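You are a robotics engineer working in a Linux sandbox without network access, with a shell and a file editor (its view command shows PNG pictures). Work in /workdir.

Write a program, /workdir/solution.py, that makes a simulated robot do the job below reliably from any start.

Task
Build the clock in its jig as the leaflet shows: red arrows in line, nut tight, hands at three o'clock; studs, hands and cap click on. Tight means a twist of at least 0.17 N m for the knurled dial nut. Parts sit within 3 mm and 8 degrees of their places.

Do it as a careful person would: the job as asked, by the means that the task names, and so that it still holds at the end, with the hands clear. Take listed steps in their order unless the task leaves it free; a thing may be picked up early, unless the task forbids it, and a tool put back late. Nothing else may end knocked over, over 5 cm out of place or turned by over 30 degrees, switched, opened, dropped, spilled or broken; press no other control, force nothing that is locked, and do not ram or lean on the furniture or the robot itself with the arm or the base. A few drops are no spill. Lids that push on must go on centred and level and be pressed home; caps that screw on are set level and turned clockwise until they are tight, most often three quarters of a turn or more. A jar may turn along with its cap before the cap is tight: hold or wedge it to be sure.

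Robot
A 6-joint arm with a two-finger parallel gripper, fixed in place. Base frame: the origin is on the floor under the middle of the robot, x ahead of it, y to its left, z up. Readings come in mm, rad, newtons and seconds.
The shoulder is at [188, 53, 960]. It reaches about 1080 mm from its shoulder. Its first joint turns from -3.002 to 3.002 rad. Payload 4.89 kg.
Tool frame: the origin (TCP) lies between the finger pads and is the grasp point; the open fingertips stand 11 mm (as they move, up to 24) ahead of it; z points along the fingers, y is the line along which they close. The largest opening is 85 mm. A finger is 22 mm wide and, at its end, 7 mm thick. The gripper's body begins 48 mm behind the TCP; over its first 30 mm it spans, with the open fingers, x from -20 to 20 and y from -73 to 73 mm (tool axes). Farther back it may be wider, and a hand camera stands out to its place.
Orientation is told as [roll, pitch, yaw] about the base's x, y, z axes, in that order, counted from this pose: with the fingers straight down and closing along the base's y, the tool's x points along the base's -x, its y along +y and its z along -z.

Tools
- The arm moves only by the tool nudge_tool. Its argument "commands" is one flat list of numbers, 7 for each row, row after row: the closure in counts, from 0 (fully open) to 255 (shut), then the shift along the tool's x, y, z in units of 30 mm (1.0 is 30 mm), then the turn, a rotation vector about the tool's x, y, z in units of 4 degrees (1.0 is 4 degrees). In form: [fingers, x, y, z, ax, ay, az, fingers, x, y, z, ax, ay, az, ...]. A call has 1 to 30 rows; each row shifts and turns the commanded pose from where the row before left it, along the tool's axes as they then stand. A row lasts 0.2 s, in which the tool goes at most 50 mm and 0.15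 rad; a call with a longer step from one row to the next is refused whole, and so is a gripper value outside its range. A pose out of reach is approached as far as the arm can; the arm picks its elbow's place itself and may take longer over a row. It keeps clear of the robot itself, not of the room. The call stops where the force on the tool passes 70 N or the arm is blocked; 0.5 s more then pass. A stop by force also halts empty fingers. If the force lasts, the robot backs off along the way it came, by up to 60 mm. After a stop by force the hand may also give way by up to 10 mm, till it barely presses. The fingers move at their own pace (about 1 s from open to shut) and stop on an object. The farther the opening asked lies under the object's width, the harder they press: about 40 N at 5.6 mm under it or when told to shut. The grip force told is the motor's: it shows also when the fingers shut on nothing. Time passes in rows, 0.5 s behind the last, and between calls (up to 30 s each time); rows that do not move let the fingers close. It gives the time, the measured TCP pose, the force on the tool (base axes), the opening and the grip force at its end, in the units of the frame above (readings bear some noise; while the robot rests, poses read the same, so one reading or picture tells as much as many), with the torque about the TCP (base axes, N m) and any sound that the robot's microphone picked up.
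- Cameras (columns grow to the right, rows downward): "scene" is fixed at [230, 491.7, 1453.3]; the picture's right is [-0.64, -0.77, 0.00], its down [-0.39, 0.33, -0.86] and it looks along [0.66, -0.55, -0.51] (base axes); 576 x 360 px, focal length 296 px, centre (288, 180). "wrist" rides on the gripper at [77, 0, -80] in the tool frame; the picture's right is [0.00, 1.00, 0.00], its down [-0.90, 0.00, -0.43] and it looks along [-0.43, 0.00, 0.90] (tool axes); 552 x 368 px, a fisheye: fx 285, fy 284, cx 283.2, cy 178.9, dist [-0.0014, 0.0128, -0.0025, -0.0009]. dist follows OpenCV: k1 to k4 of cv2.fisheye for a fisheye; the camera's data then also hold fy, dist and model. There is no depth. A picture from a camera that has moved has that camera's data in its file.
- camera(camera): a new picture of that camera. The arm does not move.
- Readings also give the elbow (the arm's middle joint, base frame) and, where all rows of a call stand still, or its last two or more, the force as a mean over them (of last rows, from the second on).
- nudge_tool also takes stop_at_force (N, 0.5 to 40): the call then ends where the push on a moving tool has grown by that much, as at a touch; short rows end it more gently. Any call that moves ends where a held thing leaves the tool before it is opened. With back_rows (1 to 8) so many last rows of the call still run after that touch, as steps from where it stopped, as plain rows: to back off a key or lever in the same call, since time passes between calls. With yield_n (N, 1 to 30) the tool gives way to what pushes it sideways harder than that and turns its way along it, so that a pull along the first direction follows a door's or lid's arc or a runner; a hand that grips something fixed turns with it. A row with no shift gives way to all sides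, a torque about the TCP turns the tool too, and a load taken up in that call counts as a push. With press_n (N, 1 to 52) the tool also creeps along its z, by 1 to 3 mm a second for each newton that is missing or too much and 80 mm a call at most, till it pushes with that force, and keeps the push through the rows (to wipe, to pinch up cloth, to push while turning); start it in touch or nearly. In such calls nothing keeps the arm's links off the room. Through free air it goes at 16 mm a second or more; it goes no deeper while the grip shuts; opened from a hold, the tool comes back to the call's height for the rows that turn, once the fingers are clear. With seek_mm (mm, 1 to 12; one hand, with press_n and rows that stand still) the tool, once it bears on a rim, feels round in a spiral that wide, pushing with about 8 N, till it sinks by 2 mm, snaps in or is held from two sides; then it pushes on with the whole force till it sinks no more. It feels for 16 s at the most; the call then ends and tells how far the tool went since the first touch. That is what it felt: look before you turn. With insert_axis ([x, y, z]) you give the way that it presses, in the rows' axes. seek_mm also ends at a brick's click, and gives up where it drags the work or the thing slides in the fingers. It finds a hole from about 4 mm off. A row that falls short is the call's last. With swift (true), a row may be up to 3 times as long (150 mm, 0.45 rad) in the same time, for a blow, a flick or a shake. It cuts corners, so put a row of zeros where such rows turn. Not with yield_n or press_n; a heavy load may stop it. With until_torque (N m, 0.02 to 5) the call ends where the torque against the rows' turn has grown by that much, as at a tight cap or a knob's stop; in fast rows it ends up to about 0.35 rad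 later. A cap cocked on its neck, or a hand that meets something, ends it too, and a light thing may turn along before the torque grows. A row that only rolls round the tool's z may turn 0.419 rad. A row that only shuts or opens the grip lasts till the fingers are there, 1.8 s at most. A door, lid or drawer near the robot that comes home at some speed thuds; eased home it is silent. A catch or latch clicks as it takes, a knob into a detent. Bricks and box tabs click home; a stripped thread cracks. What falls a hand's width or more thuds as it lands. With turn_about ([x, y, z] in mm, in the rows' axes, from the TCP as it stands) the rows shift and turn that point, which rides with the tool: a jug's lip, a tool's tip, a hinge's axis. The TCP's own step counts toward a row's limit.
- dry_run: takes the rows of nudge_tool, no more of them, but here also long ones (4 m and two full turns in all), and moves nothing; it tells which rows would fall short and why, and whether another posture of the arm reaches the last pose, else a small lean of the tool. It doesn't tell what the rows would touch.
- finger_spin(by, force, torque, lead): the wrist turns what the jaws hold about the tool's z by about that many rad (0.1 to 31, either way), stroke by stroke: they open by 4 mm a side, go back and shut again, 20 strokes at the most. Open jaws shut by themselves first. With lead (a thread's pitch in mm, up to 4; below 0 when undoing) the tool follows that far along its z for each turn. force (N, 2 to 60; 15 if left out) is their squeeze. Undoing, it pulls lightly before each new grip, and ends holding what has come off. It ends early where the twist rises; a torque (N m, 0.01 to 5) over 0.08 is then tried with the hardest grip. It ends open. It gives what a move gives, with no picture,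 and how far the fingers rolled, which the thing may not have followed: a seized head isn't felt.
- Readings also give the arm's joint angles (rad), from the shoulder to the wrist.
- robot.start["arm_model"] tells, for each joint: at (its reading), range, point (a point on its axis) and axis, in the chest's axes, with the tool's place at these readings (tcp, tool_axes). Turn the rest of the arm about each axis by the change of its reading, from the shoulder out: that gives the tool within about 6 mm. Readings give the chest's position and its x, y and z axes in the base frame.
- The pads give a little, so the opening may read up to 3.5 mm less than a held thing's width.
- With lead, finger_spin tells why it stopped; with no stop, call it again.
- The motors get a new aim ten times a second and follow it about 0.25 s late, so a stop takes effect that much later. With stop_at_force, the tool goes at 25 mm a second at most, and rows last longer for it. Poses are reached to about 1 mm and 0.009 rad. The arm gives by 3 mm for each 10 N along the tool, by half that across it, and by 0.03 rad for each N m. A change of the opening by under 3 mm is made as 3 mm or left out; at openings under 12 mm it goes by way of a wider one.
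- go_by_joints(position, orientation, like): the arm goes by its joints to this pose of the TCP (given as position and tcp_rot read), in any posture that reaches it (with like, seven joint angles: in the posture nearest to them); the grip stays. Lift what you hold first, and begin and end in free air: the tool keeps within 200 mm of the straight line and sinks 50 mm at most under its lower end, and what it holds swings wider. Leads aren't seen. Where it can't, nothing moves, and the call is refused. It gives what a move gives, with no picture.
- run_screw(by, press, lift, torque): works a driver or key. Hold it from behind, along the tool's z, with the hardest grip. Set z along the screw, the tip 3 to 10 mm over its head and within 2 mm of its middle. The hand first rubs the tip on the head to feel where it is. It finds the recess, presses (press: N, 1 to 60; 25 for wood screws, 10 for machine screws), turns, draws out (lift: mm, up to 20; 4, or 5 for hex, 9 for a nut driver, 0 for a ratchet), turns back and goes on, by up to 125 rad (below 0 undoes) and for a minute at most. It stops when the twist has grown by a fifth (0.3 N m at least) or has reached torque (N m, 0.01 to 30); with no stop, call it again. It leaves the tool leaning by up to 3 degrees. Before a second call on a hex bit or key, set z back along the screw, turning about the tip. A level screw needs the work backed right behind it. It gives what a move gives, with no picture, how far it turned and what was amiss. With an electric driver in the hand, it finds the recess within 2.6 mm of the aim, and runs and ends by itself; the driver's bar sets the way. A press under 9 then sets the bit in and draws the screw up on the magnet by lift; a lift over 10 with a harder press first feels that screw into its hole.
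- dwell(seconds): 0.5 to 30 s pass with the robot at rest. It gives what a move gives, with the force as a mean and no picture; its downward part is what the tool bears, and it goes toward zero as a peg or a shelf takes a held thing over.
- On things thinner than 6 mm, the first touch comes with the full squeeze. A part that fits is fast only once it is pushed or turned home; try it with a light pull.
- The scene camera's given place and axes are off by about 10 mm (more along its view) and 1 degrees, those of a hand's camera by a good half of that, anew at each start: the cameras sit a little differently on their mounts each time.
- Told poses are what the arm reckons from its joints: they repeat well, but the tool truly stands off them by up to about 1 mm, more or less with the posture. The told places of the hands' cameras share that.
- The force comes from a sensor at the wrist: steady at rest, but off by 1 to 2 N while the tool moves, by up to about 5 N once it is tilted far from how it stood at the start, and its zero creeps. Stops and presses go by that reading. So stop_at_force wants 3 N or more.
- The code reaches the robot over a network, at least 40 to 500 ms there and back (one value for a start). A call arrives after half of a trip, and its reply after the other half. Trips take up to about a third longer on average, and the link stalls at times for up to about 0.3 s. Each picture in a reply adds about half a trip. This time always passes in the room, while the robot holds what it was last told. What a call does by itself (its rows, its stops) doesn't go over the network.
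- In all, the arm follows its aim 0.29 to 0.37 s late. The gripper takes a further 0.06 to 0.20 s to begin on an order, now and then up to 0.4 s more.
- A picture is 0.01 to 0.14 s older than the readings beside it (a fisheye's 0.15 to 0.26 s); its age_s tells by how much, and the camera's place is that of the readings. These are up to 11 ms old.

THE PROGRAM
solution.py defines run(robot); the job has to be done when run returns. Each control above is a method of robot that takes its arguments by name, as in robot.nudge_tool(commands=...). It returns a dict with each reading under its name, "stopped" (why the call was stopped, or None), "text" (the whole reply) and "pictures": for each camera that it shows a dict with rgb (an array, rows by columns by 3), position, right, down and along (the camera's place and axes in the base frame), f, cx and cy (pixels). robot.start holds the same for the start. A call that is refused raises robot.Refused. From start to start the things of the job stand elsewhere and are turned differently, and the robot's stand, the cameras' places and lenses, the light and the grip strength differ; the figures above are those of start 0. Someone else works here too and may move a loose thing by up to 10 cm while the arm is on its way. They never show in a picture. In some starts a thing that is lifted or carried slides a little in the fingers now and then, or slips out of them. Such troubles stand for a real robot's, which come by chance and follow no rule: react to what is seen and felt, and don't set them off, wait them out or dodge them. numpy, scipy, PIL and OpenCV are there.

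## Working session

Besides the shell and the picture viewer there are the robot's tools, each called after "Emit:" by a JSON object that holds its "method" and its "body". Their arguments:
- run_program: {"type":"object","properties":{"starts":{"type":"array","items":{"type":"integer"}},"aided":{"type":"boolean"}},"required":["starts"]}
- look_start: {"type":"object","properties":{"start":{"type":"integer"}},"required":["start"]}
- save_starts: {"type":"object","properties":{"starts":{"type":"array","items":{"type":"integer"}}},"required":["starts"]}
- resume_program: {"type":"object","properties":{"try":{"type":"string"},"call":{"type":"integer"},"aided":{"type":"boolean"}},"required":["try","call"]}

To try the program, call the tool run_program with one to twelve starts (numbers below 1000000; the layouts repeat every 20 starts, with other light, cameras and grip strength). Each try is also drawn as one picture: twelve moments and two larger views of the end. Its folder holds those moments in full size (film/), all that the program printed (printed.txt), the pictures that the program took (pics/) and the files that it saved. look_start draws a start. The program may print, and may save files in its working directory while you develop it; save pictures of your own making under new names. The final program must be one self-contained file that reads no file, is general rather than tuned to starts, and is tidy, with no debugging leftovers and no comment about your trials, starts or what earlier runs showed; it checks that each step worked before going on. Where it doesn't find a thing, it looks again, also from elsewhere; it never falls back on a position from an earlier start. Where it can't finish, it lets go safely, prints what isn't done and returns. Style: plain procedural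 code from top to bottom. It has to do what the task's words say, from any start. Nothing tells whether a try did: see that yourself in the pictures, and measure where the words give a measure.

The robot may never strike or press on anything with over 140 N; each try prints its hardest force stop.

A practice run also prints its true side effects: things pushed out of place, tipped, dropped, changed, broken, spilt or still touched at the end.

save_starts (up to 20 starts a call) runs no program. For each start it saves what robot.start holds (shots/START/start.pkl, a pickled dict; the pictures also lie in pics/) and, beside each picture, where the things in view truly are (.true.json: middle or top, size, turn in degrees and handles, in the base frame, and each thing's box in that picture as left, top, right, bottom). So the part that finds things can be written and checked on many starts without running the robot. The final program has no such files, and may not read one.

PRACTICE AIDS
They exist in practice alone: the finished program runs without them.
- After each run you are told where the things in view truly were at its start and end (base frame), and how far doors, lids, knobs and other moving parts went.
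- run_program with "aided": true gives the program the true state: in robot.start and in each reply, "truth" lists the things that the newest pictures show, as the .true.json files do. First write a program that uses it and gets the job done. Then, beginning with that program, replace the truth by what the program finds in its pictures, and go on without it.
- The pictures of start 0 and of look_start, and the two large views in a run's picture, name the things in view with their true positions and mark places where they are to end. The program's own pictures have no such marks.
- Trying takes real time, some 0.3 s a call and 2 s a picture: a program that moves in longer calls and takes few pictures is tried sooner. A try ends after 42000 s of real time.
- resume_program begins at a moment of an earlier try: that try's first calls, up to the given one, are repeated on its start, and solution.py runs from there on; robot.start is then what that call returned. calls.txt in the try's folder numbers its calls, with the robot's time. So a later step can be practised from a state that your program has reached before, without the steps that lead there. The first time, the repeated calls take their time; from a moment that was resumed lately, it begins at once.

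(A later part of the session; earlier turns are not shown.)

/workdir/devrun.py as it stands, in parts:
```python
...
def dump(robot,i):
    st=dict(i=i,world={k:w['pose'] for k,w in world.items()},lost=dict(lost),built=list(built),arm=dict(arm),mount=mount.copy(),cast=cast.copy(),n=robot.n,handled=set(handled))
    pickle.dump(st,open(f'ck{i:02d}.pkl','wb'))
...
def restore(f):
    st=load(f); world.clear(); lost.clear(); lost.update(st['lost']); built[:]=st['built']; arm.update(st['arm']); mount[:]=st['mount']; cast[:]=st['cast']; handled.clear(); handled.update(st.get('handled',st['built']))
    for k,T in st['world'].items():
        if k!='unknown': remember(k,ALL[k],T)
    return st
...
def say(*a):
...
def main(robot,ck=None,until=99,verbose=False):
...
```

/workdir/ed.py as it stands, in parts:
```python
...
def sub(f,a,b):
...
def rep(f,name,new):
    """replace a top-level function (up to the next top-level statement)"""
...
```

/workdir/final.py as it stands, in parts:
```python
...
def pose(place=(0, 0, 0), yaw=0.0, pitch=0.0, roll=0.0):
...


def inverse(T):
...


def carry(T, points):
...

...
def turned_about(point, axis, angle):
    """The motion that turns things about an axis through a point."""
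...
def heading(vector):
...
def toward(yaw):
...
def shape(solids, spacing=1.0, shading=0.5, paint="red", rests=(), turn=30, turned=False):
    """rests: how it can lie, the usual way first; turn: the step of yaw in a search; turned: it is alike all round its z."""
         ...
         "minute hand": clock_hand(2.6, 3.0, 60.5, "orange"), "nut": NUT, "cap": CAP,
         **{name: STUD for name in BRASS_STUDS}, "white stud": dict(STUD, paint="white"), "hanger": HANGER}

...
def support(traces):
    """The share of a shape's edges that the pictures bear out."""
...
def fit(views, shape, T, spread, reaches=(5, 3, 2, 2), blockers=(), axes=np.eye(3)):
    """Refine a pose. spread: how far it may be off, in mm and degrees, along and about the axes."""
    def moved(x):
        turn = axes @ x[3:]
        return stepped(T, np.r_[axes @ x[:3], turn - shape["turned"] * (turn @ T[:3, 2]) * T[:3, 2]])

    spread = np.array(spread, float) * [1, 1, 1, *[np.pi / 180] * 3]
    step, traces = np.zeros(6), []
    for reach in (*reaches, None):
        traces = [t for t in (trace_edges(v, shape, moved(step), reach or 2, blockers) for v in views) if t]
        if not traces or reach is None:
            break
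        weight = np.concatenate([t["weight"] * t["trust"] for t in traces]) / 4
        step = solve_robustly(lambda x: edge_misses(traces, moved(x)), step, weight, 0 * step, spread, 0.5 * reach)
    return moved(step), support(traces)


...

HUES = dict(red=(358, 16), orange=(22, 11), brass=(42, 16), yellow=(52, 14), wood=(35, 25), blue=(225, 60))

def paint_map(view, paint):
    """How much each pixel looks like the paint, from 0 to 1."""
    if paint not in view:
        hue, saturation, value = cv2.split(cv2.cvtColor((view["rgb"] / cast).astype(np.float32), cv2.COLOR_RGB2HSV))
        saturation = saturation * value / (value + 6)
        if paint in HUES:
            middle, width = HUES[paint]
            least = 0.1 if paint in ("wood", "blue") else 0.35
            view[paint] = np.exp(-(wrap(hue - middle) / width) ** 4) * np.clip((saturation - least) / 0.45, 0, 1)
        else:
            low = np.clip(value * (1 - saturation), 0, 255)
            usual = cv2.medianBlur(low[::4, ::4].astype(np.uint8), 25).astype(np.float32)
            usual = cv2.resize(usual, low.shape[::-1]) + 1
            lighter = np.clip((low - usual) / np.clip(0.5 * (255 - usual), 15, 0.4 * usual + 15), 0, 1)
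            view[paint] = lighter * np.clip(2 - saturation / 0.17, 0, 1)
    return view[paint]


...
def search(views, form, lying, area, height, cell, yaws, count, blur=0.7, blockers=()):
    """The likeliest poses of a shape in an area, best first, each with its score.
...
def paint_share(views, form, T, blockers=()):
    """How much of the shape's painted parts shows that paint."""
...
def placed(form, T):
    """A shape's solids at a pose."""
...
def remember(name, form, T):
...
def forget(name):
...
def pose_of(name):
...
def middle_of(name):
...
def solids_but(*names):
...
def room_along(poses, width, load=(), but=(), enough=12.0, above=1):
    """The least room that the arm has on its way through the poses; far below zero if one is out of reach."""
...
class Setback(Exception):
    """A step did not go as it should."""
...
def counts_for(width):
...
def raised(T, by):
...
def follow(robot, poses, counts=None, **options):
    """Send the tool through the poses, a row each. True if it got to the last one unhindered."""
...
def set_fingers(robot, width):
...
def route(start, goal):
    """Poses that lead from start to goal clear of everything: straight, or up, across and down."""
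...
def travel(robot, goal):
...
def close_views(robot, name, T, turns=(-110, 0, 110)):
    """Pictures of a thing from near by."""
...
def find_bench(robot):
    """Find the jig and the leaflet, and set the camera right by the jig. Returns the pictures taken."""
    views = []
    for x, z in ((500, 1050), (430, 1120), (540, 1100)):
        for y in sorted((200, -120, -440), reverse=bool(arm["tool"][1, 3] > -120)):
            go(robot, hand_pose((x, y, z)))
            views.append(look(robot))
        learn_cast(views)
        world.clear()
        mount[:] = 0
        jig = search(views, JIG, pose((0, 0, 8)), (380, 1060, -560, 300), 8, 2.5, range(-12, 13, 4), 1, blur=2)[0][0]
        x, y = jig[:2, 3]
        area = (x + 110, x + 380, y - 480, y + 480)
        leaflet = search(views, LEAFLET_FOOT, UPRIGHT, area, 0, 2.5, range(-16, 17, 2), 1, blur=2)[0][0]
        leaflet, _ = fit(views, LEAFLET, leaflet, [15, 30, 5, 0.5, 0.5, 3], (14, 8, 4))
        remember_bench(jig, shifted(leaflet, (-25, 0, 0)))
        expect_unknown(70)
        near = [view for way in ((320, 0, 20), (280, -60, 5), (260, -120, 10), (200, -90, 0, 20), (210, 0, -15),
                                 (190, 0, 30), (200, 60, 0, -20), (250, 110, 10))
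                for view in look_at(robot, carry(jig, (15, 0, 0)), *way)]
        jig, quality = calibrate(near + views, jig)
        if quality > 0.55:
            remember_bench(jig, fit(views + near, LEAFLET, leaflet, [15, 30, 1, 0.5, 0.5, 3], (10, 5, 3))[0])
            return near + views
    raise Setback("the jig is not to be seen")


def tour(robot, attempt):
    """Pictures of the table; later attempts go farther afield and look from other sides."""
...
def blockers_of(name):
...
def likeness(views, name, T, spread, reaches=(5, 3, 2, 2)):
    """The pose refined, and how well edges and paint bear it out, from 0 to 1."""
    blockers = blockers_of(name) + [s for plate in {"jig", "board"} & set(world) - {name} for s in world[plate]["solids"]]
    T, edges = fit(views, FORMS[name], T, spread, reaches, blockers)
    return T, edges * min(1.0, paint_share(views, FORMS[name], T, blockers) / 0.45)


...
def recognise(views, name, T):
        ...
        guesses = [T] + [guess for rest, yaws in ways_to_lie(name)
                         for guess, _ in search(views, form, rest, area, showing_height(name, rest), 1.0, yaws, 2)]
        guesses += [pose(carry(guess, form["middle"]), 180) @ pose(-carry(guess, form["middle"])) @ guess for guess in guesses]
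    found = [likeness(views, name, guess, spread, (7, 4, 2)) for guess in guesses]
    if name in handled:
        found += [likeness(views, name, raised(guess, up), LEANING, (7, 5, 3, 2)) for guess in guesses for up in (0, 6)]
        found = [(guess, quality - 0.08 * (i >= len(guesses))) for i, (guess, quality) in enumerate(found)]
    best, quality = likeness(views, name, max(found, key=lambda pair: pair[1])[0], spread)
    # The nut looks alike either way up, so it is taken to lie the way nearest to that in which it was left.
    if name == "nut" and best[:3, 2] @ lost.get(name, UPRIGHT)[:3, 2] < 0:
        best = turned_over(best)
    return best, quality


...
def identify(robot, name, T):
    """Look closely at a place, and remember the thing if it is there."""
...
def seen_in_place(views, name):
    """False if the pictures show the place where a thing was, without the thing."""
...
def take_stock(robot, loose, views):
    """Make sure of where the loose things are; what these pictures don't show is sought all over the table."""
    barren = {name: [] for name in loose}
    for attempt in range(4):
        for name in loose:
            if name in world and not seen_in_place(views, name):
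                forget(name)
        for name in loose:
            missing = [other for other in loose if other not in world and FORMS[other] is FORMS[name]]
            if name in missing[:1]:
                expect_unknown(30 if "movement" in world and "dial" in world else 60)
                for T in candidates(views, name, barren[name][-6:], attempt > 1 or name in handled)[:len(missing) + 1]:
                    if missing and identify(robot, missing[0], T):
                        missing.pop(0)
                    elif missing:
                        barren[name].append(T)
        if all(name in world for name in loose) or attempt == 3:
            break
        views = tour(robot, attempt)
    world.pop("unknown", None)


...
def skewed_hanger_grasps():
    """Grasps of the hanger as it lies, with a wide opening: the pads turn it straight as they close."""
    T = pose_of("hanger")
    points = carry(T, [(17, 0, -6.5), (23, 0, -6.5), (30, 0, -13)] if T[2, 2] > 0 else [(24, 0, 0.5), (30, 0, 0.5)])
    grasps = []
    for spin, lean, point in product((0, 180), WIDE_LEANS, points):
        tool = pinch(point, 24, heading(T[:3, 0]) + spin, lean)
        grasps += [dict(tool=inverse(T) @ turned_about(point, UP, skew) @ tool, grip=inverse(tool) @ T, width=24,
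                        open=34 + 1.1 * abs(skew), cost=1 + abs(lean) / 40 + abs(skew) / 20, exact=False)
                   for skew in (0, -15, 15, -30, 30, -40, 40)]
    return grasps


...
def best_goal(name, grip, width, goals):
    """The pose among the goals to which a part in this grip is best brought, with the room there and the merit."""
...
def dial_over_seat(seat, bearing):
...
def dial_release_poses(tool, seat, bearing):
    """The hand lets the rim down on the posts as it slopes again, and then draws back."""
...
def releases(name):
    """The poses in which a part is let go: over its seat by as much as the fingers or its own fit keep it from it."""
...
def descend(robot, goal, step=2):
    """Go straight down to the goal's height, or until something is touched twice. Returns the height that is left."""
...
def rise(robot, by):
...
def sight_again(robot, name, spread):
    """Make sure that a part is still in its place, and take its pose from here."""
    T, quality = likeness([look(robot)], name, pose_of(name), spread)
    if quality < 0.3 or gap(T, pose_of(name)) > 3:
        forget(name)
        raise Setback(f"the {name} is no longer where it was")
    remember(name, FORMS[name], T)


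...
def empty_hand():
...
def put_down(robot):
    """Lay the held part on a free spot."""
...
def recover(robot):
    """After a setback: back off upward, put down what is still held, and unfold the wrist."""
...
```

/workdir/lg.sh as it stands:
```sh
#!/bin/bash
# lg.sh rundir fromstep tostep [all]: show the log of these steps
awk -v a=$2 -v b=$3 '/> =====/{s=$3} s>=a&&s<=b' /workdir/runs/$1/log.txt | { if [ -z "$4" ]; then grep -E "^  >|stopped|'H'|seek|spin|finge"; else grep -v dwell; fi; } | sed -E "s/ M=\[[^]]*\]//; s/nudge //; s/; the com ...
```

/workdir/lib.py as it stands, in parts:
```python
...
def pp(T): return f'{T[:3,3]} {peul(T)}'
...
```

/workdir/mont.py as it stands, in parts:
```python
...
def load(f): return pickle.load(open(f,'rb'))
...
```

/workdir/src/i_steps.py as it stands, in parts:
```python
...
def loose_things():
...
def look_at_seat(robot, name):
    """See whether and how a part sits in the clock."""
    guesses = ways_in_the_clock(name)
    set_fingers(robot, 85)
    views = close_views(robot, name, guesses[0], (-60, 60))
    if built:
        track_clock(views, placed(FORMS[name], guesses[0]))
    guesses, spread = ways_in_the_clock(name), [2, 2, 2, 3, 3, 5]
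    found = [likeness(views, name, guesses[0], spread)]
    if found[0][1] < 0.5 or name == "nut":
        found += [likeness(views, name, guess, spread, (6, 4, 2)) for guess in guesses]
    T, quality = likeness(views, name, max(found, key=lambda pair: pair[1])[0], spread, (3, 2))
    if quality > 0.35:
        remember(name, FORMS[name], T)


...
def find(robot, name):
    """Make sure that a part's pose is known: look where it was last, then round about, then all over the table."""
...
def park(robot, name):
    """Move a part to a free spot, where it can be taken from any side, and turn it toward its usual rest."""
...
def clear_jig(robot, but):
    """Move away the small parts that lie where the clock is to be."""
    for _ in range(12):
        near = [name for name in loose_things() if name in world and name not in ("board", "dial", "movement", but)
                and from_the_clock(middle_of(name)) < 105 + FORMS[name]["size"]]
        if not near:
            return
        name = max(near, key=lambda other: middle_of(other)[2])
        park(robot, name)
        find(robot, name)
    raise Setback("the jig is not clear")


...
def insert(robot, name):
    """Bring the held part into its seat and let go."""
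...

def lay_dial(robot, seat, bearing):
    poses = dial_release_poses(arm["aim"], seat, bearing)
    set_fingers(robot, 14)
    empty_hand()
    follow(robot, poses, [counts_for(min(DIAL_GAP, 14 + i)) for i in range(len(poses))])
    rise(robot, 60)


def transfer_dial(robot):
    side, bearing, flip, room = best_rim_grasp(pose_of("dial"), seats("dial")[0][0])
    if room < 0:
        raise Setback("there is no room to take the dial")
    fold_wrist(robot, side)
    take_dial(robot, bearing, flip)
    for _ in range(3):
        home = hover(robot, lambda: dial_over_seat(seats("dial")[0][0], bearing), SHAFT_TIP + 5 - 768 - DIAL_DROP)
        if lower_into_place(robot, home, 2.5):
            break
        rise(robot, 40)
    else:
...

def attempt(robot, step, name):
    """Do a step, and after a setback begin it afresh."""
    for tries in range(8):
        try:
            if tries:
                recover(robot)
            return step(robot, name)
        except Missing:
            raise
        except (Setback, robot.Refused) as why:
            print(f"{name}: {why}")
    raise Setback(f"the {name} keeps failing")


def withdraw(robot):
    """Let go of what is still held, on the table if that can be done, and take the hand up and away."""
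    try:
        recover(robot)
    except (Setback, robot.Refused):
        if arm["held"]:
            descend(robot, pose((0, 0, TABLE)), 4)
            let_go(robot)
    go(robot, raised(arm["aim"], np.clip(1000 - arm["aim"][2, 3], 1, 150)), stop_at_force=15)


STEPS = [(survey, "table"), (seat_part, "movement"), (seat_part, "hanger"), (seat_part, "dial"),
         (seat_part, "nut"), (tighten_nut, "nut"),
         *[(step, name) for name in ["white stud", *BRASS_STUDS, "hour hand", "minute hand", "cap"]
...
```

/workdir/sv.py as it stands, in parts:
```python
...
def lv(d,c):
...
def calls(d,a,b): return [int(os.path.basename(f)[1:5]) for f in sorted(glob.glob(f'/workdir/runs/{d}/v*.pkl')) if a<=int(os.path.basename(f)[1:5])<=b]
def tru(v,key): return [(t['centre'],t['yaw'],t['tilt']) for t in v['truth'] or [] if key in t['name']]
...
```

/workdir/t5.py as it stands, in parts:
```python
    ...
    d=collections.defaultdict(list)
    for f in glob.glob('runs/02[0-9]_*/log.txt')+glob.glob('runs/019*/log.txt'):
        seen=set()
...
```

```bash
cd /workdir && ./lg.sh 026_start126 6 7 | grep -vE "descend|track_clock|spin|finge" | cut -c1-190 | sed -n '12,60p'; ./lg.sh 026_start126 8 8 | grep -vE "descend|track_clock|spin|finge|FORCE|sight_again|park" | cut -c1-160 | sed -n '40,200p' | grep -vE "room -1000|room 4.0 cost 0.8|sits_right" | cut -c1-150 | tail -45
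```

```text
#438 1128.1 {'rows': 30} p=[710.7, -368.8, 844.2] F=[0.7, -1.4, -1.2] w=0.0/24.3 ['stopped in row 10: the held thing left the tool']
 > recognise white stud q=0.60 [682.18 -413.26 752.89] [-171.3 -22.3 -1.7]
 > sits_right white stud False [682.18 -413.26 752.89] [-171.3 -22.3 -1.7]
 > best_grasp white stud room -1000.0 
 > best_grasp white stud room 4.0 cost 2.2 exact False tool [0. -0. -174.7]
 > sight_again white stud q=0.64 moved [0.15 -0.11 0.01] 0.1 -> [682.33 -413.37 752.89] [-171.2 -22.2 -1.7]
 > recognise white stud q=0.50 [609.03 -256.26 747.52] [0. 90. 119.9]
 > park white stud
 > sits_right white stud False [609.03 -256.26 747.52] [0. 90. 119.9]
 > best_grasp white stud room 1.8 cost 0.5 exact True tool [-0. -11. -60.1]
 > sight_again white stud q=0.61 moved [0.33 0. -0.01] 0.3 -> [609.37 -256.26 747.51] [-0.3 90. 119.9]
 > check_grip white stud q=1 [-11.26 -0.2 21.44] [180. -79. 0.]
 > check_grip white stud q=2 [-10.91 -0.16 21.46] [180. -79. 0.]
 > check_grip white stud q=3 [-10.7 -0.17 21.47] [180. -79. 0.]
 > check_grip white stud q=4 [-10.66 -0.15 21.47] [180. -79. 0.]
 > check_grip white stud q=5 [-10.65 -0.06 21.47] [180. -79. 0.]
 > hover err [0.29 0.18 -0.19] 0.3 tool [-0. 79. 70.]
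#501 1268.3 {saf: 5, 'rows': 11} p=[836.3, -130.9, 791.0] F=[1.0, 0.2, -2.7] w=13.6/30.4 ["stopped in row 11: FORCE"]
#502 1270.1 {saf: 5, 'rows': 3} p=[836.2, -130.9, 791.0] F=[0.7, 0.0, -2.3] w=13.6/30.2 ["stopped in row 3: FORCE"]
 > look_at_seat white stud [829.6 -150.01 775.68] [-1.4 1.4 -0.]
 > sits_right white stud True [829.6 -150.01 775.68] [-1.4 1.4 -0.]
 > ===== 7 press_home white stud 788
#517 1301.7 {saf: 5, 'rows': 9} p=[829.2, -149.9, 811.6] F=[1.4, -0.8, 0.3] w=0.0/19.7 ["stopped in row 8: FORCE"]
#518 1303.5 {saf: 5, 'rows': 6} p=[829.3, -149.9, 811.5] F=[1.3, -0.5, 0.8] w=0.0/20.4 ["stopped in row 5: FORCE"]
#519 1305.7 {'press_n': 15, 'rows': 6, 'H': 'snap'} p=[830.1, -149.9, 810.0] F=[-2.19, 0.8, 13.07] w=0.0/19.8 ['heard: snap']
 > recognise brass stud A q=0.60 [713.2 250.73 747.2] [91.8 67.8 -80.6]
 > best_grasp brass stud A room 4.0 cost 1.0 exact False tool [0. -0. 7.7]
 > recognise brass stud A q=0.61 [713.31 250.8 747.44] [91.7 67.9 -80.8]
 > best_grasp brass stud A room 4.0 cost 0.5 exact False tool [0. -0. 7.6]
 > recognise brass stud A q=0.60 [712.6 250.71 747.42] [91.1 67.8 -81.6]
 > best_grasp brass stud A room 4.0 cost 0.5 exact False tool [0. 0. 7.4]
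 > recognise brass stud A q=0.58 [712.89 250.15 747.3] [90.4 67.5 -82.5]
 > best_grasp brass stud A room 4.0 cost 0.5 exact False tool [-0. -0. 7.1]
 > recognise brass stud A q=0.60 [712.77 249.4 747.2] [91.7 67.8 -81.7]
 > best_grasp brass stud A room 4.0 cost 0.5 exact False tool [0. -0. 6.7]
 > recognise brass stud A q=0.58 [713.47 250.27 747.48] [90.8 67.9 -82.]
 > best_grasp brass stud A room 4.0 cost 0.5 exact False tool [0. 0. 7.3]
 > recognise brass stud A q=0.61 [713.8 250.5 747.25] [91.1 67.8 -81.2]
 > best_grasp brass stud A room 4.0 cost 1.0 exact False tool [0. -0. 7.9]
 > recognise brass stud A q=0.59 [713.78 250.62 747.36] [91. 67.8 -82.1]
 > best_grasp brass stud A room 4.0 cost 0.5 exact False tool [-0. -0. 7.]
 > recognise brass stud A q=0.58 [713.2 250.44 747.21] [91.6 67.8 -82.1]
 > best_grasp brass stud A room 4.0 cost 0.5 exact False tool [0. 0. 6.5]
 > recognise brass stud A q=0.60 [713.01 250.2 747.36] [91.2 67.8 -81.8]
 > best_grasp brass stud A room 4.0 cost 0.5 exact False tool [-0. -0. 7.1]
 > recognise brass stud A q=0.60 [713.39 249.7 747.42] [91.4 67.9 -81.4]
 > best_grasp brass stud A room 4.0 cost 0.5 exact False tool [0. 0. 7.3]
 > recognise brass stud A q=0.59 [713.86 250.15 747.39] [90.9 67.9 -81.3]
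 > best_grasp brass stud A room 4.0 cost 1.0 exact False tool [0. -0. 7.9]
 > recognise brass stud A q=0.61 [713.71 249.86 747.27] [92.3 68. -79.3]
 > recognise brass stud A q=0.65 [710.95 247.3 747.2] [90.1 68.5 -171.4]
 > recognise brass stud A q=0.65 [710.71 246.86 747.2] [90.1 69. -171.6]
 > recognise brass stud A q=0.63 [710.63 246.74 747.19] [89.3 69.6 -171.6]
 > recognise brass stud A q=0.62 [710.72 246.66 747.36] [89.2 69.9 -170.1]
 > recognise brass stud A q=0.65 [711.25 246.54 747.23] [89.7 70.4 -169.7]
 > recognise brass stud A q=0.65 [710.73 246.71 747.67] [89.3 70.8 -170.5]
 > recognise brass stud A q=0.61 [712.16 246.3 747.42] [89.7 71.4 -169.]
 > recognise brass stud A q=0.63 [711.64 246.08 747.11] [89.6 71.7 -168.5]
 > recognise brass stud A q=0.64 [711.3 246.23 747.24] [89.2 72.1 -168.2]
 > recognise brass stud A q=0.63 [711.78 246.13 747.] [90.4 72.5 -167.5]
 > recognise brass stud A q=0.63 [711.56 246.43 747.41] [90.7 73.1 -166.3]
 > recognise brass stud A q=0.65 [710.93 246.31 747.07] [89.2 73.9 -167.2]
 > recognise brass stud A q=0.64 [710.5 246.95 747.46] [90.7 74.4 -164.6]
 > recognise brass stud A q=0.67 [711.33 246.61 747.36] [89.8 74.9 -165.3]
 > recognise brass stud A q=0.65 [710.57 246.32 747.11] [89.8 75.9 -166.1]
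 > recognise brass stud A q=0.65 [711.31 245.83 747.3] [89.8 76.1 -163.4]
 > recognise brass stud A q=0.65 [710.32 245.83 747.57] [89.2 76.7 -163.3]
 > recognise brass stud A q=0.64 [711.8 245.88 747.39] [90.5 77.4 -162.3]
#1580 3824.1 {'rows': 5} p=[710.3, 249.1, 811.5] F=[1.3, 0.7, -0.2] w=0.0/23.6 ['stopped in row 5: the held thing left the tool']
 > recognise brass stud A q=0.65 [689.8 318.91 753.08] [-180. 0. 0.]
```

```bash
cd /workdir && cat ed.py && cp -r src src_v2 && cat > p1.py <<'E'
from ed import *
# seen share
sub('c_fitting','''    return moved(step), support(traces)''','''    return moved(step), support(traces), max((t["seen"] for t in traces), default=0.0)''')
sub('c_fitting','''"""Refine a pose. spread: how far it may be off, in mm and degrees, along and about the axes."""''',
 '''"""Refine a pose. spread: how far it may be off, in mm and degrees, along and about the axes.

    Returns the pose, the share of its edges in sight that is borne out, and the share that is in sight.
    """''')
sub('f_looking','''    T, edges = fit(views, FORMS[name], T, spread, reaches, blockers)
    return T, edges * min(1.0, paint_share(views, FORMS[name], T, blockers) / 0.45)''',
'''    T, edges, seen = fit(views, FORMS[name], T, spread, reaches, blockers)
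    return T, edges * min(1.0, seen / 0.5) * min(1.0, paint_share(views, FORMS[name], T, blockers) / 0.45)''')
sub('f_looking','''leaflet, _ = fit(views, LEAFLET, leaflet, [15, 30, 5, 0.5, 0.5, 3], (14, 8, 4))''','''leaflet = fit(views, LEAFLET, leaflet, [15, 30, 5, 0.5, 0.5, 3], (14, 8, 4))[0]''')
sub('f_looking','''    # The nut looks alike either way up''','''    if form["turned"] and abs(best[2, 2]) < 0.7:
        best = best @ pose(yaw=heading(-best[2, :2]))
    # The nut looks alike either way up''')
sub('f_looking','''            if name in world and not seen_in_place(views, name):
                forget(name)
''','''            if name in world and not seen_in_place(views, name):
                forget(name)
                identify(robot, name, lost[name])
''')
sub('c_search','''cv2.cvtColor((view["rgb"] / cast).astype(np.float32), cv2.COLOR_RGB2HSV))''','''cv2.cvtColor(balanced.astype(np.float32), cv2.COLOR_RGB2HSV))''')
sub('c_search','''    if paint not in view:
''','''    if paint not in view:
        balanced = np.minimum(view["rgb"] / cast, 255 / cast.max()) if paint == "yellow" else view["rgb"] / cast
''')
sub('c_search','''HUES = dict(red=(358, 16), orange=(22, 11), brass=(42, 16), yellow=(52, 14), wood=(35, 25), blue=(225, 60))''',
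'''# Each paint's hue, how far that may stray, and its least saturation.
HUES = dict(red=(358, 16, 0.35), orange=(22, 11, 0.35), brass=(42, 16, 0.35), yellow=(54, 14, 0.25), wood=(35, 25, 0.1),
            blue=(225, 60, 0.1))''')
sub('c_search','''            middle, width = HUES[paint]
            least = 0.1 if paint in ("wood", "blue") else 0.35
''','''            middle, width, least = HUES[paint]
''')
sub('h_handling','quality < 0.3 or gap','quality < 0.2 or gap')
rep('h_handling','track_clock','''def track(views, names, spread, blockers):
    """Shift these things, as one, to where the pictures show them."""
    frame = pose_of(names[0])
    whole = shape([part for name in names for part in placed(world[name]["form"], inverse(frame) @ pose_of(name))], 1.2, 0.4)
    T, quality, _ = fit(views, whole, frame, spread, (5, 3, 2, 2), [*blockers, *solids_but("room", *names)])
    if quality > 0.3:
        for name in names:
            remember(name, world[name]["form"], T @ inverse(frame) @ pose_of(name))
    return quality


def track_clock(views, blockers=()):
    """Follow the clock as the pictures show it from here.

    It has some play in its jig, but until the dial is on, a single picture may show too little of it to tell.
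    """
    if "dial" not in built:
        track(views, ["jig", *built], [1, 1, 0.2, 0.02, 0.02, 0.02], blockers)
    if "dial" in built or (built and len(views) > 1):
        track(views, built, [1.5, 1.5, 0.4, 0.05, 0.05, 2], blockers)
''')
sub('g_grasps','[(17, 0, -6.5), (23, 0, -6.5), (30, 0, -13)]','[(17, 0, -6.5), (23, 0, -6.5), (30, 0, -13), (38, 0, -6.5)]')
sub('i_steps','''    if built:
        track_clock(views, placed(FORMS[name], guesses[0]))
''','''    track_clock(views, placed(FORMS[name], guesses[0]))
''')
sub('i_steps','''    if found[0][1] < 0.5 or name == "nut":
''','''    if found[0][1] < 0.5 or name == "nut":
        if name == "hanger":
            x, y = guesses[0][:2, 3]
            guesses += [T for T, _ in search(views, HANGER, pose(18 * UP), (x - 90, x + 90, y - 90, y + 90), 19, 1.0, range(0, 360, 10), 4)]
''')
sub('i_steps','''    for _ in range(12):
        near =''','''    for _ in range(12):
        for name in loose_things():
            find(robot, name)
        near =''')
sub('i_steps','''        near = [name for name in loose_things() if name in world and name not in ("board", "dial", "movement", but)''','''        near = [name for name in loose_things() if name in world and name not in ("board", "dial", "movement", but)''')
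sub('i_steps','''        name = max(near, key=lambda other: middle_of(other)[2])
        park(robot, name)
        find(robot, name)
''','''        park(robot, max(near, key=lambda name: middle_of(name)[2]))
''')
sub('i_steps','''def attempt(''','''def check_table(robot, name):
    """Make sure of where all parts are: one that lay on the jig would be shut in under the dial."""
    set_fingers(robot, 85)
    take_stock(robot, loose_things(), tour(robot, 0))


def attempt(''')
sub('i_steps','''                recover(robot)
            return step''','''                recover(robot)
            if tries and built:
                set_fingers(robot, 85)
                track_clock(close_views(robot, "movement", pose_of("movement"), (-60, 60)))
            return step''')
sub('i_steps','''(seat_part, "hanger"), (seat_part, "dial"),
         (seat_part, "nut")''','''(seat_part, "hanger"), (check_table, "dial"),
         (seat_part, "dial"), (seat_part, "nut")''')
sub('b_parts','dict(STUD, paint="white")','dict(STUD, paint="white", shading=0.6)')
E
python3 p1.py && grep -n "fit(" src/*.py | grep -v "^src/c_fit" | cut -c1-150
sed -i "s/^wrapf('track_clock'.*/wrapf('track',lambda r,v,n,*a:f\"{n[0]} q={r:.2f} {pp(pose_of('dial' if 'dial' in n else n[0]))}\")/" devrun.py
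cat > t4.py <<'E'
from sv import *
d='026_start126'
st=restore(f'runs/{d}/ck06.pkl')
for n,cs in (('white stud',[400]),('white stud',[421,424,427]),('hour hand',[412,415,418]),('hour hand',[406,409])):
    vs=[lv(d,c) for c in cs]
    T,e,s=fit(vs,FORMS[n],pose_of(n),LYING,(3,2,2),blockers_of(n)); print(n,e,s,paint_share(vs,FORMS[n],T),middle_of(n),carry(T,FORMS[n]['middle']),tru(vs[0],n[:4]))
E
python3 t4.py
```

```text
import re
def sub(f,a,b):
    f='/workdir/src/'+f; s=open(f).read(); assert s.count(a)==1,(f,a,s.count(a)); open(f,'w').write(s.replace(a,b))
def rep(f,name,new):
    """replace a top-level function (up to the next top-level statement)"""
    f='/workdir/src/'+f; s=open(f).read()
    m=re.search(r'^def %s\(.*?(?=^[^\s]|\Z)'%name,s,re.S|re.M); assert m,(f,name)
    new=new.strip('\n'); tail='\n\n\n' if m.end()<len(s) else '\n'
    open(f,'w').write(s[:m.start()]+(new+tail if new else '')+s[m.end():])Traceback (most recent call last):
  File "/workdir/p1.py", line 3, in <module>
    sub('c_fitting','''    return moved(step), support(traces)''','''    return moved(step), support(traces), max((t["seen"] for t in traces), default=0.0)''')
    ~~~^^^^^^^^^^^^^^^^^^^^^^^^^^^^^^^^^^^^^^^^^^^^^^^^^^^^^^^^^^^^^^^^^^^^^^^^^^^^^^^^^^^^^^^^^^^^^^^^^^^^^^^^^^^^^^^^^^^^^^^^^^^^^^^^^^^^^^^^^^^^^^^^^^^^^^^^
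  File "/workdir/ed.py", line 3, in sub
    f='/workdir/src/'+f; s=open(f).read(); assert s.count(a)==1,(f,a,s.count(a)); open(f,'w').write(s.replace(a,b))
                           ~~~~^^^
FileNotFoundError: [Errno 2] No such file or directory: '/workdir/src/c_fitting'
Traceback (most recent call last):
  File "/workdir/t4.py", line 1, in <module>
    from sv import *
  File "/workdir/sv.py", line 2, in <module>
    from devrun import *
  File "/workdir/devrun.py", line 22, in <module>
    wrapf('track',lambda r,v,n,*a:f"{n[0]} q={r:.2f} {pp(pose_of('dial' if 'dial' in n else n[0]))}")
    ~~~~~^^^^^^^^^^^^^^^^^^^^^^^^^^^^^^^^^^^^^^^^^^^^^^^^^^^^^^^^^^^^^^^^^^^^^^^^^^^^^^^^^^^^^^^^^^^^
  File "/workdir/devrun.py", line 17, in wrapf
    f=getattr(lib,name)
AttributeError: module 'lib' has no attribute 'track'
```

```bash
cd /workdir && sed -i "s#f='/workdir/src/'+f;#f='/workdir/src/'+f.replace('.py','')+'.py';#" ed.py && python3 p1.py && grep -n "fit(" src/*.py | grep -v "^src/c_fit" | cut -c1-150; python3 t4.py
```

```text
src/f_looking.py:81:        leaflet = fit(views, LEAFLET, leaflet, [15, 30, 5, 0.5, 0.5, 3], (14, 8, 4))[0]
src/f_looking.py:89:            remember_bench(jig, fit(views + near, LEAFLET, leaflet, [15, 30, 1, 0.5, 0.5, 3], (10, 5, 3))[0])
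src/f_looking.py:111:    T, edges, seen = fit(views, FORMS[name], T, spread, reaches, blockers)
src/h_handling.py:120:    best = fit(looks, form, first, [0.8, 0.4, 0.15, *turns], (4, 3, 2, 2))[0]
src/h_handling.py:128:        T = fit([view], form, guess, free, (3, 2, 2), axes=np.c_[cross((0, 1, 0), down), (0, 1, 0), down])[0]
src/h_handling.py:169:    T, quality, _ = fit(views, whole, frame, spread, (5, 3, 2, 2), [*blockers, *solids_but("room", *names)])
white stud 0.3507016346584698 1.0 0.5946789557916314 [ 667.93 -465.51  747.45] [ 668.38 -465.35  747.5 ] []
white stud 0.5794302325009876 1.0 0.7962401464684034 [ 667.93 -465.51  747.45] [ 668.   -465.63  747.66] []
hour hand 0.5891783499593046 1.0 0.4874568865432994 [ 798.96 -452.8   760.  ] [ 798.84 -452.64  760.1 ] [([611.0, -453.0, 747.0], -99.0, 90), ([799.0, -452.0, 759.0], -91.0, 0)]
hour hand 0.531331102407919 1.0 0.1817812916425389 [ 798.96 -452.8   760.  ] [ 799.18 -452.54  760.1 ] [([611.0, -453.0, 747.0], -99.0, 90), ([733.0, -311.0, 747.0], 127.0, 90), ([799.0, -452.0, 759.0], -91.0, 0)]
```

```bash
cd /workdir && python3 - <<'E'
s=open('devrun.py').read()
s=s.replace("st=dict(i=i,","st=dict(i=i,v=2,").replace("    return st\nR=","    if 'v' not in st and st['i']>=3: st['i']+=1\n    return st\nR=")
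open('devrun.py','w').write(s)
E
cat > t4.py <<'E'
from sv import *
import sys
for d in ['026_start123','026_start121','026_start126','026_start127','025_start100','025_start102','025_start114']:
    st=restore(f'runs/{d}/ck01.pkl'); st2=load(f'runs/{d}/ck02.pkl')
    st=restore(f'runs/{d}/ck02.pkl')
    cs=[c for c in calls(d,0,st['n'])][-2:]
    vs=[lv(d,c) for c in cs]
    print(d,'truth',tru(vs[0],'movement')[:1],'was',pose_of('jig')[:3,3],pose_of('movement')[:3,3])
    track(vs,['jig'],[1,1,.2,.02,.02,.02],placed(MOVEMENT,pose_of('movement')))
    print('  jig',pose_of('jig')[:3,3])
    n3=load(f'runs/{d}/ck03.pkl')['n'] if os.path.exists(f'runs/{d}/ck03.pkl') else 224
    for c in calls(d,st['n'],n3):
        v=lv(d,c)
        if v['opening']<30 and gap(v['tool'],pose_of('movement'))<130:
            g=HANGER; 
            q=track([v],['jig','movement'],[1,1,.2,.02,.02,.02],[])
            print('  ',c,'q=%.2f'%q,pose_of('movement')[:3,3],tru(v,'movement')[:1])
E
python3 t4.py
```

```text
026_start123 truth [([710.0, -200.0, 776.0], -90.0, 0)] was [ 709.82 -199.85  747.95] [ 710.52 -199.96  747.  ]
  jig [ 710.13 -199.88  747.91]
   213 q=0.62 [ 710.58 -199.96  747.  ] [([710.0, -200.0, 776.0], -90.0, 0)]
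   216 q=0.67 [ 710.44 -200.11  746.93] [([710.0, -200.0, 776.0], -90.0, 0)]
   219 q=0.66 [ 710.36 -200.07  746.92] [([710.0, -200.0, 776.0], -90.0, 0)]
   222 q=0.65 [ 710.12 -200.12  746.99] [([710.0, -200.0, 776.0], -90.0, 0)]
026_start121 truth [([660.0, -99.0, 776.0], -90.0, 0)] was [660.77 -99.6  748.32] [660.44 -99.14 747.82]
  jig [660.73 -99.49 748.47]
   265 q=0.63 [660.8  -99.26 747.77] [([660.0, -99.0, 776.0], -90.0, 0)]
   268 q=0.66 [660.6  -99.19 747.86] [([660.0, -99.0, 776.0], -90.0, 0)]
   271 q=0.68 [660.22 -99.09 747.96] [([660.0, -99.0, 776.0], -90.0, 0)]
026_start126 truth [([760.0, -150.0, 776.0], -90.0, 0)] was [ 760.24 -150.09  748.68] [ 760.33 -150.61  747.66]
  jig [ 760.04 -150.13  748.6 ]
   280 q=0.68 [ 760.44 -150.52  747.71] [([760.0, -150.0, 776.0], -90.0, 0)]
   283 q=0.65 [ 760.13 -150.31  747.89] [([760.0, -150.0, 776.0], -90.0, 0)]
   286 q=0.65 [ 760.23 -150.47  747.96] [([760.0, -150.0, 776.0], -90.0, 0)]
   289 q=0.64 [ 760.22 -150.39  747.9 ] [([760.0, -150.0, 776.0], -90.0, 0)]
026_start127 truth [([710.0, -199.0, 776.0], -90.0, 0)] was [ 709.78 -199.59  748.22] [ 709.2  -199.55  747.81]
  jig [ 709.7  -199.55  748.36]
   277 q=0.65 [ 709.4  -199.51  747.87] [([710.0, -199.0, 776.0], -90.0, 0)]
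   280 q=0.66 [ 709.37 -199.62  747.84] [([710.0, -199.0, 776.0], -90.0, 0)]
   283 q=0.66 [ 709.34 -199.61  747.7 ] [([710.0, -199.0, 776.0], -90.0, 0)]
   286 q=0.67 [ 709.33 -199.54  747.74] [([710.0, -199.0, 776.0], -90.0, 0)]
025_start100 truth [([710.0, -200.0, 776.0], -89.0, 0)] was [ 710.03 -199.66  748.2 ] [ 709.94 -199.9   747.12]
  jig [ 709.77 -199.74  748.14]
   293 q=0.66 [ 709.9  -200.17  747.15] [([710.0, -200.0, 776.0], -89.0, 0)]
   296 q=0.65 [ 710.05 -200.45  747.19] [([710.0, -200.0, 776.0], -89.0, 0)]
   299 q=0.65 [ 709.96 -200.28  747.02] [([710.0, -200.0, 776.0], -89.0, 0)]
   302 q=0.66 [ 710.16 -200.22  747.26] [([710.0, -200.0, 776.0], -89.0, 0)]
025_start102 truth [([560.0, -149.0, 776.0], -90.0, 0)] was [ 559.26 -148.95  748.11] [ 559.48 -148.3   746.96]
  jig [ 559.39 -148.76  748.04]
   317 q=0.64 [ 559.38 -148.71  747.02] [([560.0, -149.0, 776.0], -90.0, 0)]
   320 q=0.65 [ 559.52 -148.6   747.18] [([560.0, -149.0, 776.0], -90.0, 0)]
   323 q=0.65 [ 559.29 -148.77  747.21] [([560.0, -149.0, 776.0], -90.0, 0)]
   326 q=0.65 [ 559.71 -148.98  747.18] [([560.0, -149.0, 776.0], -90.0, 0)]
025_start114 truth [([610.0, -100.0, 776.0], -90.0, 0)] was [609.59 -99.39 748.93] [609.85 -99.18 747.84]
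  jig [609.52 -99.26 748.81]
   307 q=0.65 [610.06 -99.33 747.88] [([610.0, -100.0, 776.0], -90.0, 0)]
   310 q=0.64 [609.94 -99.17 747.89] [([610.0, -100.0, 776.0], -90.0, 0)]
   313 q=0.66 [609.87 -99.33 747.88] [([610.0, -100.0, 776.0], -90.0, 0)]
```

```bash
cd /workdir && for f in runs/*/log.txt; do awk -v f=$f '/=====/{s=$4" "$5" "$6" "$7} /left the tool/{match($0,/p=\[[^]]*\]/); p=substr($0,RSTART,RLENGTH); match($0,/row [0-9]+/); print f, s, p, substr($0,RSTART,RLENGTH)}' $f; done | sed 's/runs\///; s/\/log.txt//' | head -30; grep -l "===== 3 seat_part dial" runs/*/log.txt | wc -l
```

```text
022_start110 seat_part hanger 249  p=[584.4, -150.7, 807.2] row 11
024_start110 seat_part nut 104  p=[560.3, -151.1, 855.0] row 7
025_start100 seat_part hanger 247  p=[572.4, -179.1, 813.8] row 5
025_start100 seat_part hanger 247  p=[564.5, -172.5, 816.2] row 5
025_start105 seat_part white stud 605 p=[687.0, -70.5, 788.6] row 2
026_start126 seat_part white stud 642 p=[710.7, -368.8, 844.2] row 10
026_start126 seat_part brass stud A p=[710.3, 249.1, 811.5] row 5
9
```

```bash
cd /workdir && cat > p1.py <<'E'
from ed import *
sub('h_handling','''    if arm["held"]:
        put_down(robot)
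''','''    if arm["held"] == "dial":
        put_dial_back(robot)
    elif arm["held"]:
        put_down(robot)
''')
sub('i_steps','''def lay_dial(robot, seat, bearing):
    poses = dial_release_poses(arm["aim"], seat, bearing)
    set_fingers(robot, 14)
    empty_hand()
    follow(robot, poses, [counts_for(min(DIAL_GAP, 14 + i)) for i in range(len(poses))])
    rise(robot, 60)


''','')
sub('h_handling','''def track(views''','''def lay_dial(robot, seat, bearing):
    poses = dial_release_poses(arm["aim"], seat, bearing)
    set_fingers(robot, 14)
    empty_hand()
    lost["dial"] = seat
    follow(robot, poses, [counts_for(min(DIAL_GAP, 14 + i)) for i in range(len(poses))])
    rise(robot, 60)


def put_dial_back(robot):
    """Lay the held dial where it was taken: on the bare table it could not be picked up again."""
    bearing = heading(inverse(arm["grip"])[:3, 3])
    tool = dial_over_seat(lost["dial"], bearing) @ inverse(arm["grip"])
    travel(robot, raised(tool, 40))
    descend(robot, tool)
    lay_dial(robot, lost["dial"], bearing)


def track(views''')
E
python3 p1.py
cat >> devrun.py <<'E'
def with_drops(names,seed,tilt=0.0):
    """practice only: let each named part fall once while it is carried to its seat"""
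    rng=np.random.default_rng(seed); todo=set(names); _ins=lib.insert
    def ins(robot,name):
        if name in todo:
            todo.discard(name)
            goal=best_goal(name,arm['grip'],arm['width'],releases(name))[0]
            ps=route(arm['aim'],raised(goal@inverse(arm['grip']),50))
            if ps:
                k=int(rng.uniform(0,1)*len(ps)); 
                if k: follow(robot,ps[:k])
                if rng.uniform()<tilt:
                    for _ in range(20):
                        T=raised(turned_about(arm['aim'][:3,3],toward(rng.uniform(0,360)),rng.uniform(30,70))@arm['aim'],30)
                        p2=route(arm['aim'],T)
                        if p2 and room_along([T],30)>10: follow(robot,p2); break
                say('DROP',name,pp(arm['tool']@arm['grip']))
                set_fingers(robot,arm['width']+10); set_fingers(robot,0)
                raise Setback('dropped for practice')
        return _ins(robot,name)
    lib.insert=ins
def fail_dial_once():
    _l=lib.lower_into_place; n=[0]
    def f(robot,home,slack):
        if arm['held']=='dial' and not n[0]: n[0]=1; raise Setback('practice')
        return _l(robot,home,slack)
    lib.lower_into_place=f
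E
cat > solution.py <<'E'
import sys; sys.path.insert(0,'/workdir')
import devrun
def run(robot):
    devrun.with_drops(['movement','hanger','nut','hour hand','minute hand','cap','brass stud B'],int(abs(robot.start['position'][0])*10),0.5)
    devrun.fail_dial_once()
    devrun.main(robot)
E
```

```text
(no output)
```

Emit:
{"method": "run_program", "body": {"starts": [123,126], "aided": true}}

```text
start 123: the program ran to its end; ended at 735 s after 391 calls; force stops 0; side effects: none; picture: runs/027_start123/film.png
truly, at the start (base frame, mm): clock movement middle [611.0, -612.0, 768.0], turned 122.0 degrees; clock hanger middle [846.0, -298.0, 745.0], turned -26.0 degrees; poured dial middle [750.0, 60.0, 771.0], turned -30.0 degrees; knurled dial nut middle [647.0, -378.0, 744.0], turned -80.0 degrees; twelve stud middle [823.0, -370.0, 747.0], turned 134.0 degrees; hour stud middle [601.0, -166.0, 747.0], turned -52.0 degrees; hour stud middle [691.0, -640.0, 747.0], turned -17.0 degrees; short hour hand middle [815.0, -507.0, 759.0], turned -81.0 degrees; long minute hand middle [835.0, -581.0, 759.0], turned -81.0 degrees; centre cap middle [579.0, -376.0, 746.0], turned 46.0 degrees
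truly, at the end (base frame, mm): clock movement middle [710.0, -199.0, 776.0], turned -90.0 degrees; clock hanger middle [733.0, -268.0, 760.0], turned -50.0 degrees; poured dial middle [750.0, 60.0, 771.0], turned -30.0 degrees; knurled dial nut middle [647.0, -378.0, 745.0], turned -80.0 degrees; twelve stud middle [823.0, -370.0, 747.0], turned 134.0 degrees; hour stud middle [601.0, -166.0, 747.0], turned -52.0 degrees; short hour hand middle [815.0, -507.0, 759.0], turned -81.0 degrees; long minute hand middle [835.0, -581.0, 759.0], turned -81.0 degrees; centre cap middle [579.0, -376.0, 746.0], turned 46.0 degrees; clock leaflet middle [1026.0, -296.0, 873.0], turned -86.0 degrees; clock parts board middle [806.0, -515.0, 753.0], turned -81.0 degrees
movement: dropped for practice
hanger: dropped for practice
hanger: the fingers closed to 3.1 mm on the hanger
hanger: there is no room to take the hanger
hanger: there is no room to take the hanger
hanger: the fingers closed to 2.8 mm on the hanger
hanger: the fingers closed to 3.1 mm on the hanger
hanger: there is no room to take the hanger
hanger: there is no room to take the hanger
Traceback (most recent call last):
  File "/workdir/devrun.py", line 49, in main
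    dump(robot,i); robot.tag=f'_{i:02d}'; say('=====',i,step.__name__,name,round(time.time()-t0)); lib.attempt(robot,step,name)
                                                                                                   ~~~~~~~~~~~^^^^^^^^^^^^^^^^^
  File "/workdir/src/i_steps.py", line 270, in attempt
    raise Setback(f"the {name} keeps failing")
lib.Setback: the hanger keeps failing

calls 391 wall 452

start 126: the program ran to its end; ended at 2739 s after 1241 calls; force stops 0; side effects: none; picture: runs/027_start126/film.png
truly, at the start (base frame, mm): clock movement middle [796.0, -300.0, 768.0], turned -67.0 degrees; clock hanger middle [839.0, -387.0, 753.0], turned -174.0 degrees; poured dial middle [685.0, 58.0, 771.0], turned -81.0 degrees; knurled dial nut middle [603.0, -209.0, 744.0], turned -109.0 degrees; hour stud middle [836.0, -172.0, 755.0], turned 147.0 degrees; hour stud middle [733.0, -311.0, 747.0], turned 127.0 degrees; short hour hand middle [799.0, -452.0, 759.0], turned -91.0 degrees; centre cap middle [632.0, -314.0, 746.0], turned -31.0 degrees; clock parts board middle [789.0, -458.0, 753.0], turned -91.0 degrees
truly, at the end (base frame, mm): clock movement middle [760.0, -150.0, 776.0], turned -90.0 degrees; poured dial middle [759.0, -149.0, 771.0], turned -89.0 degrees; knurled dial nut middle [729.0, -161.0, 778.0], turned -84.0 degrees; twelve stud middle [601.0, -429.0, 749.0], turned -168.0 degrees; hour stud middle [611.0, -445.0, 747.0], turned 80.0 degrees; hour stud middle [629.0, -573.0, 747.0], turned 105.0 degrees; hour stud middle [733.0, -311.0, 747.0], turned 127.0 degrees; short hour hand middle [799.0, -452.0, 759.0], turned -91.0 degrees; long minute hand middle [806.0, -529.0, 759.0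], turned -91.0 degrees; centre cap middle [632.0, -314.0, 746.0], turned -31.0 degrees; dial rest middle [684.0, 58.0, 754.0], turned -106.0 degrees; clock leaflet middle [1019.0, -277.0, 873.0], turned -95.0 degrees; clock parts board middle [788.0, -458.0, 753.0], turned -91.0 degrees
movement: dropped for practice
hanger: dropped for practice
dial: practice
nut: dropped for practice
nut: the nut is no longer where it was
nut: the nut is no longer where it was
nut: the nut is no longer where it was
nut: the nut is no longer where it was
nut: the nut is no longer where it was
nut: the nut is no longer where it was
nut: the nut is no longer where it was
Traceback (most recent call last):
  File "/workdir/devrun.py", line 49, in main
    dump(robot,i); robot.tag=f'_{i:02d}'; say('=====',i,step.__name__,name,round(time.time()-t0)); lib.attempt(robot,step,name)
                                                                                                   ~~~~~~~~~~~^^^^^^^^^^^^^^^^^
  File "/workdir/src/i_steps.py", line 270, in attempt
    raise Setback(f"the {name} keeps failing")
lib.Setback: the nut keeps failing

calls 1241 wall 1450
```

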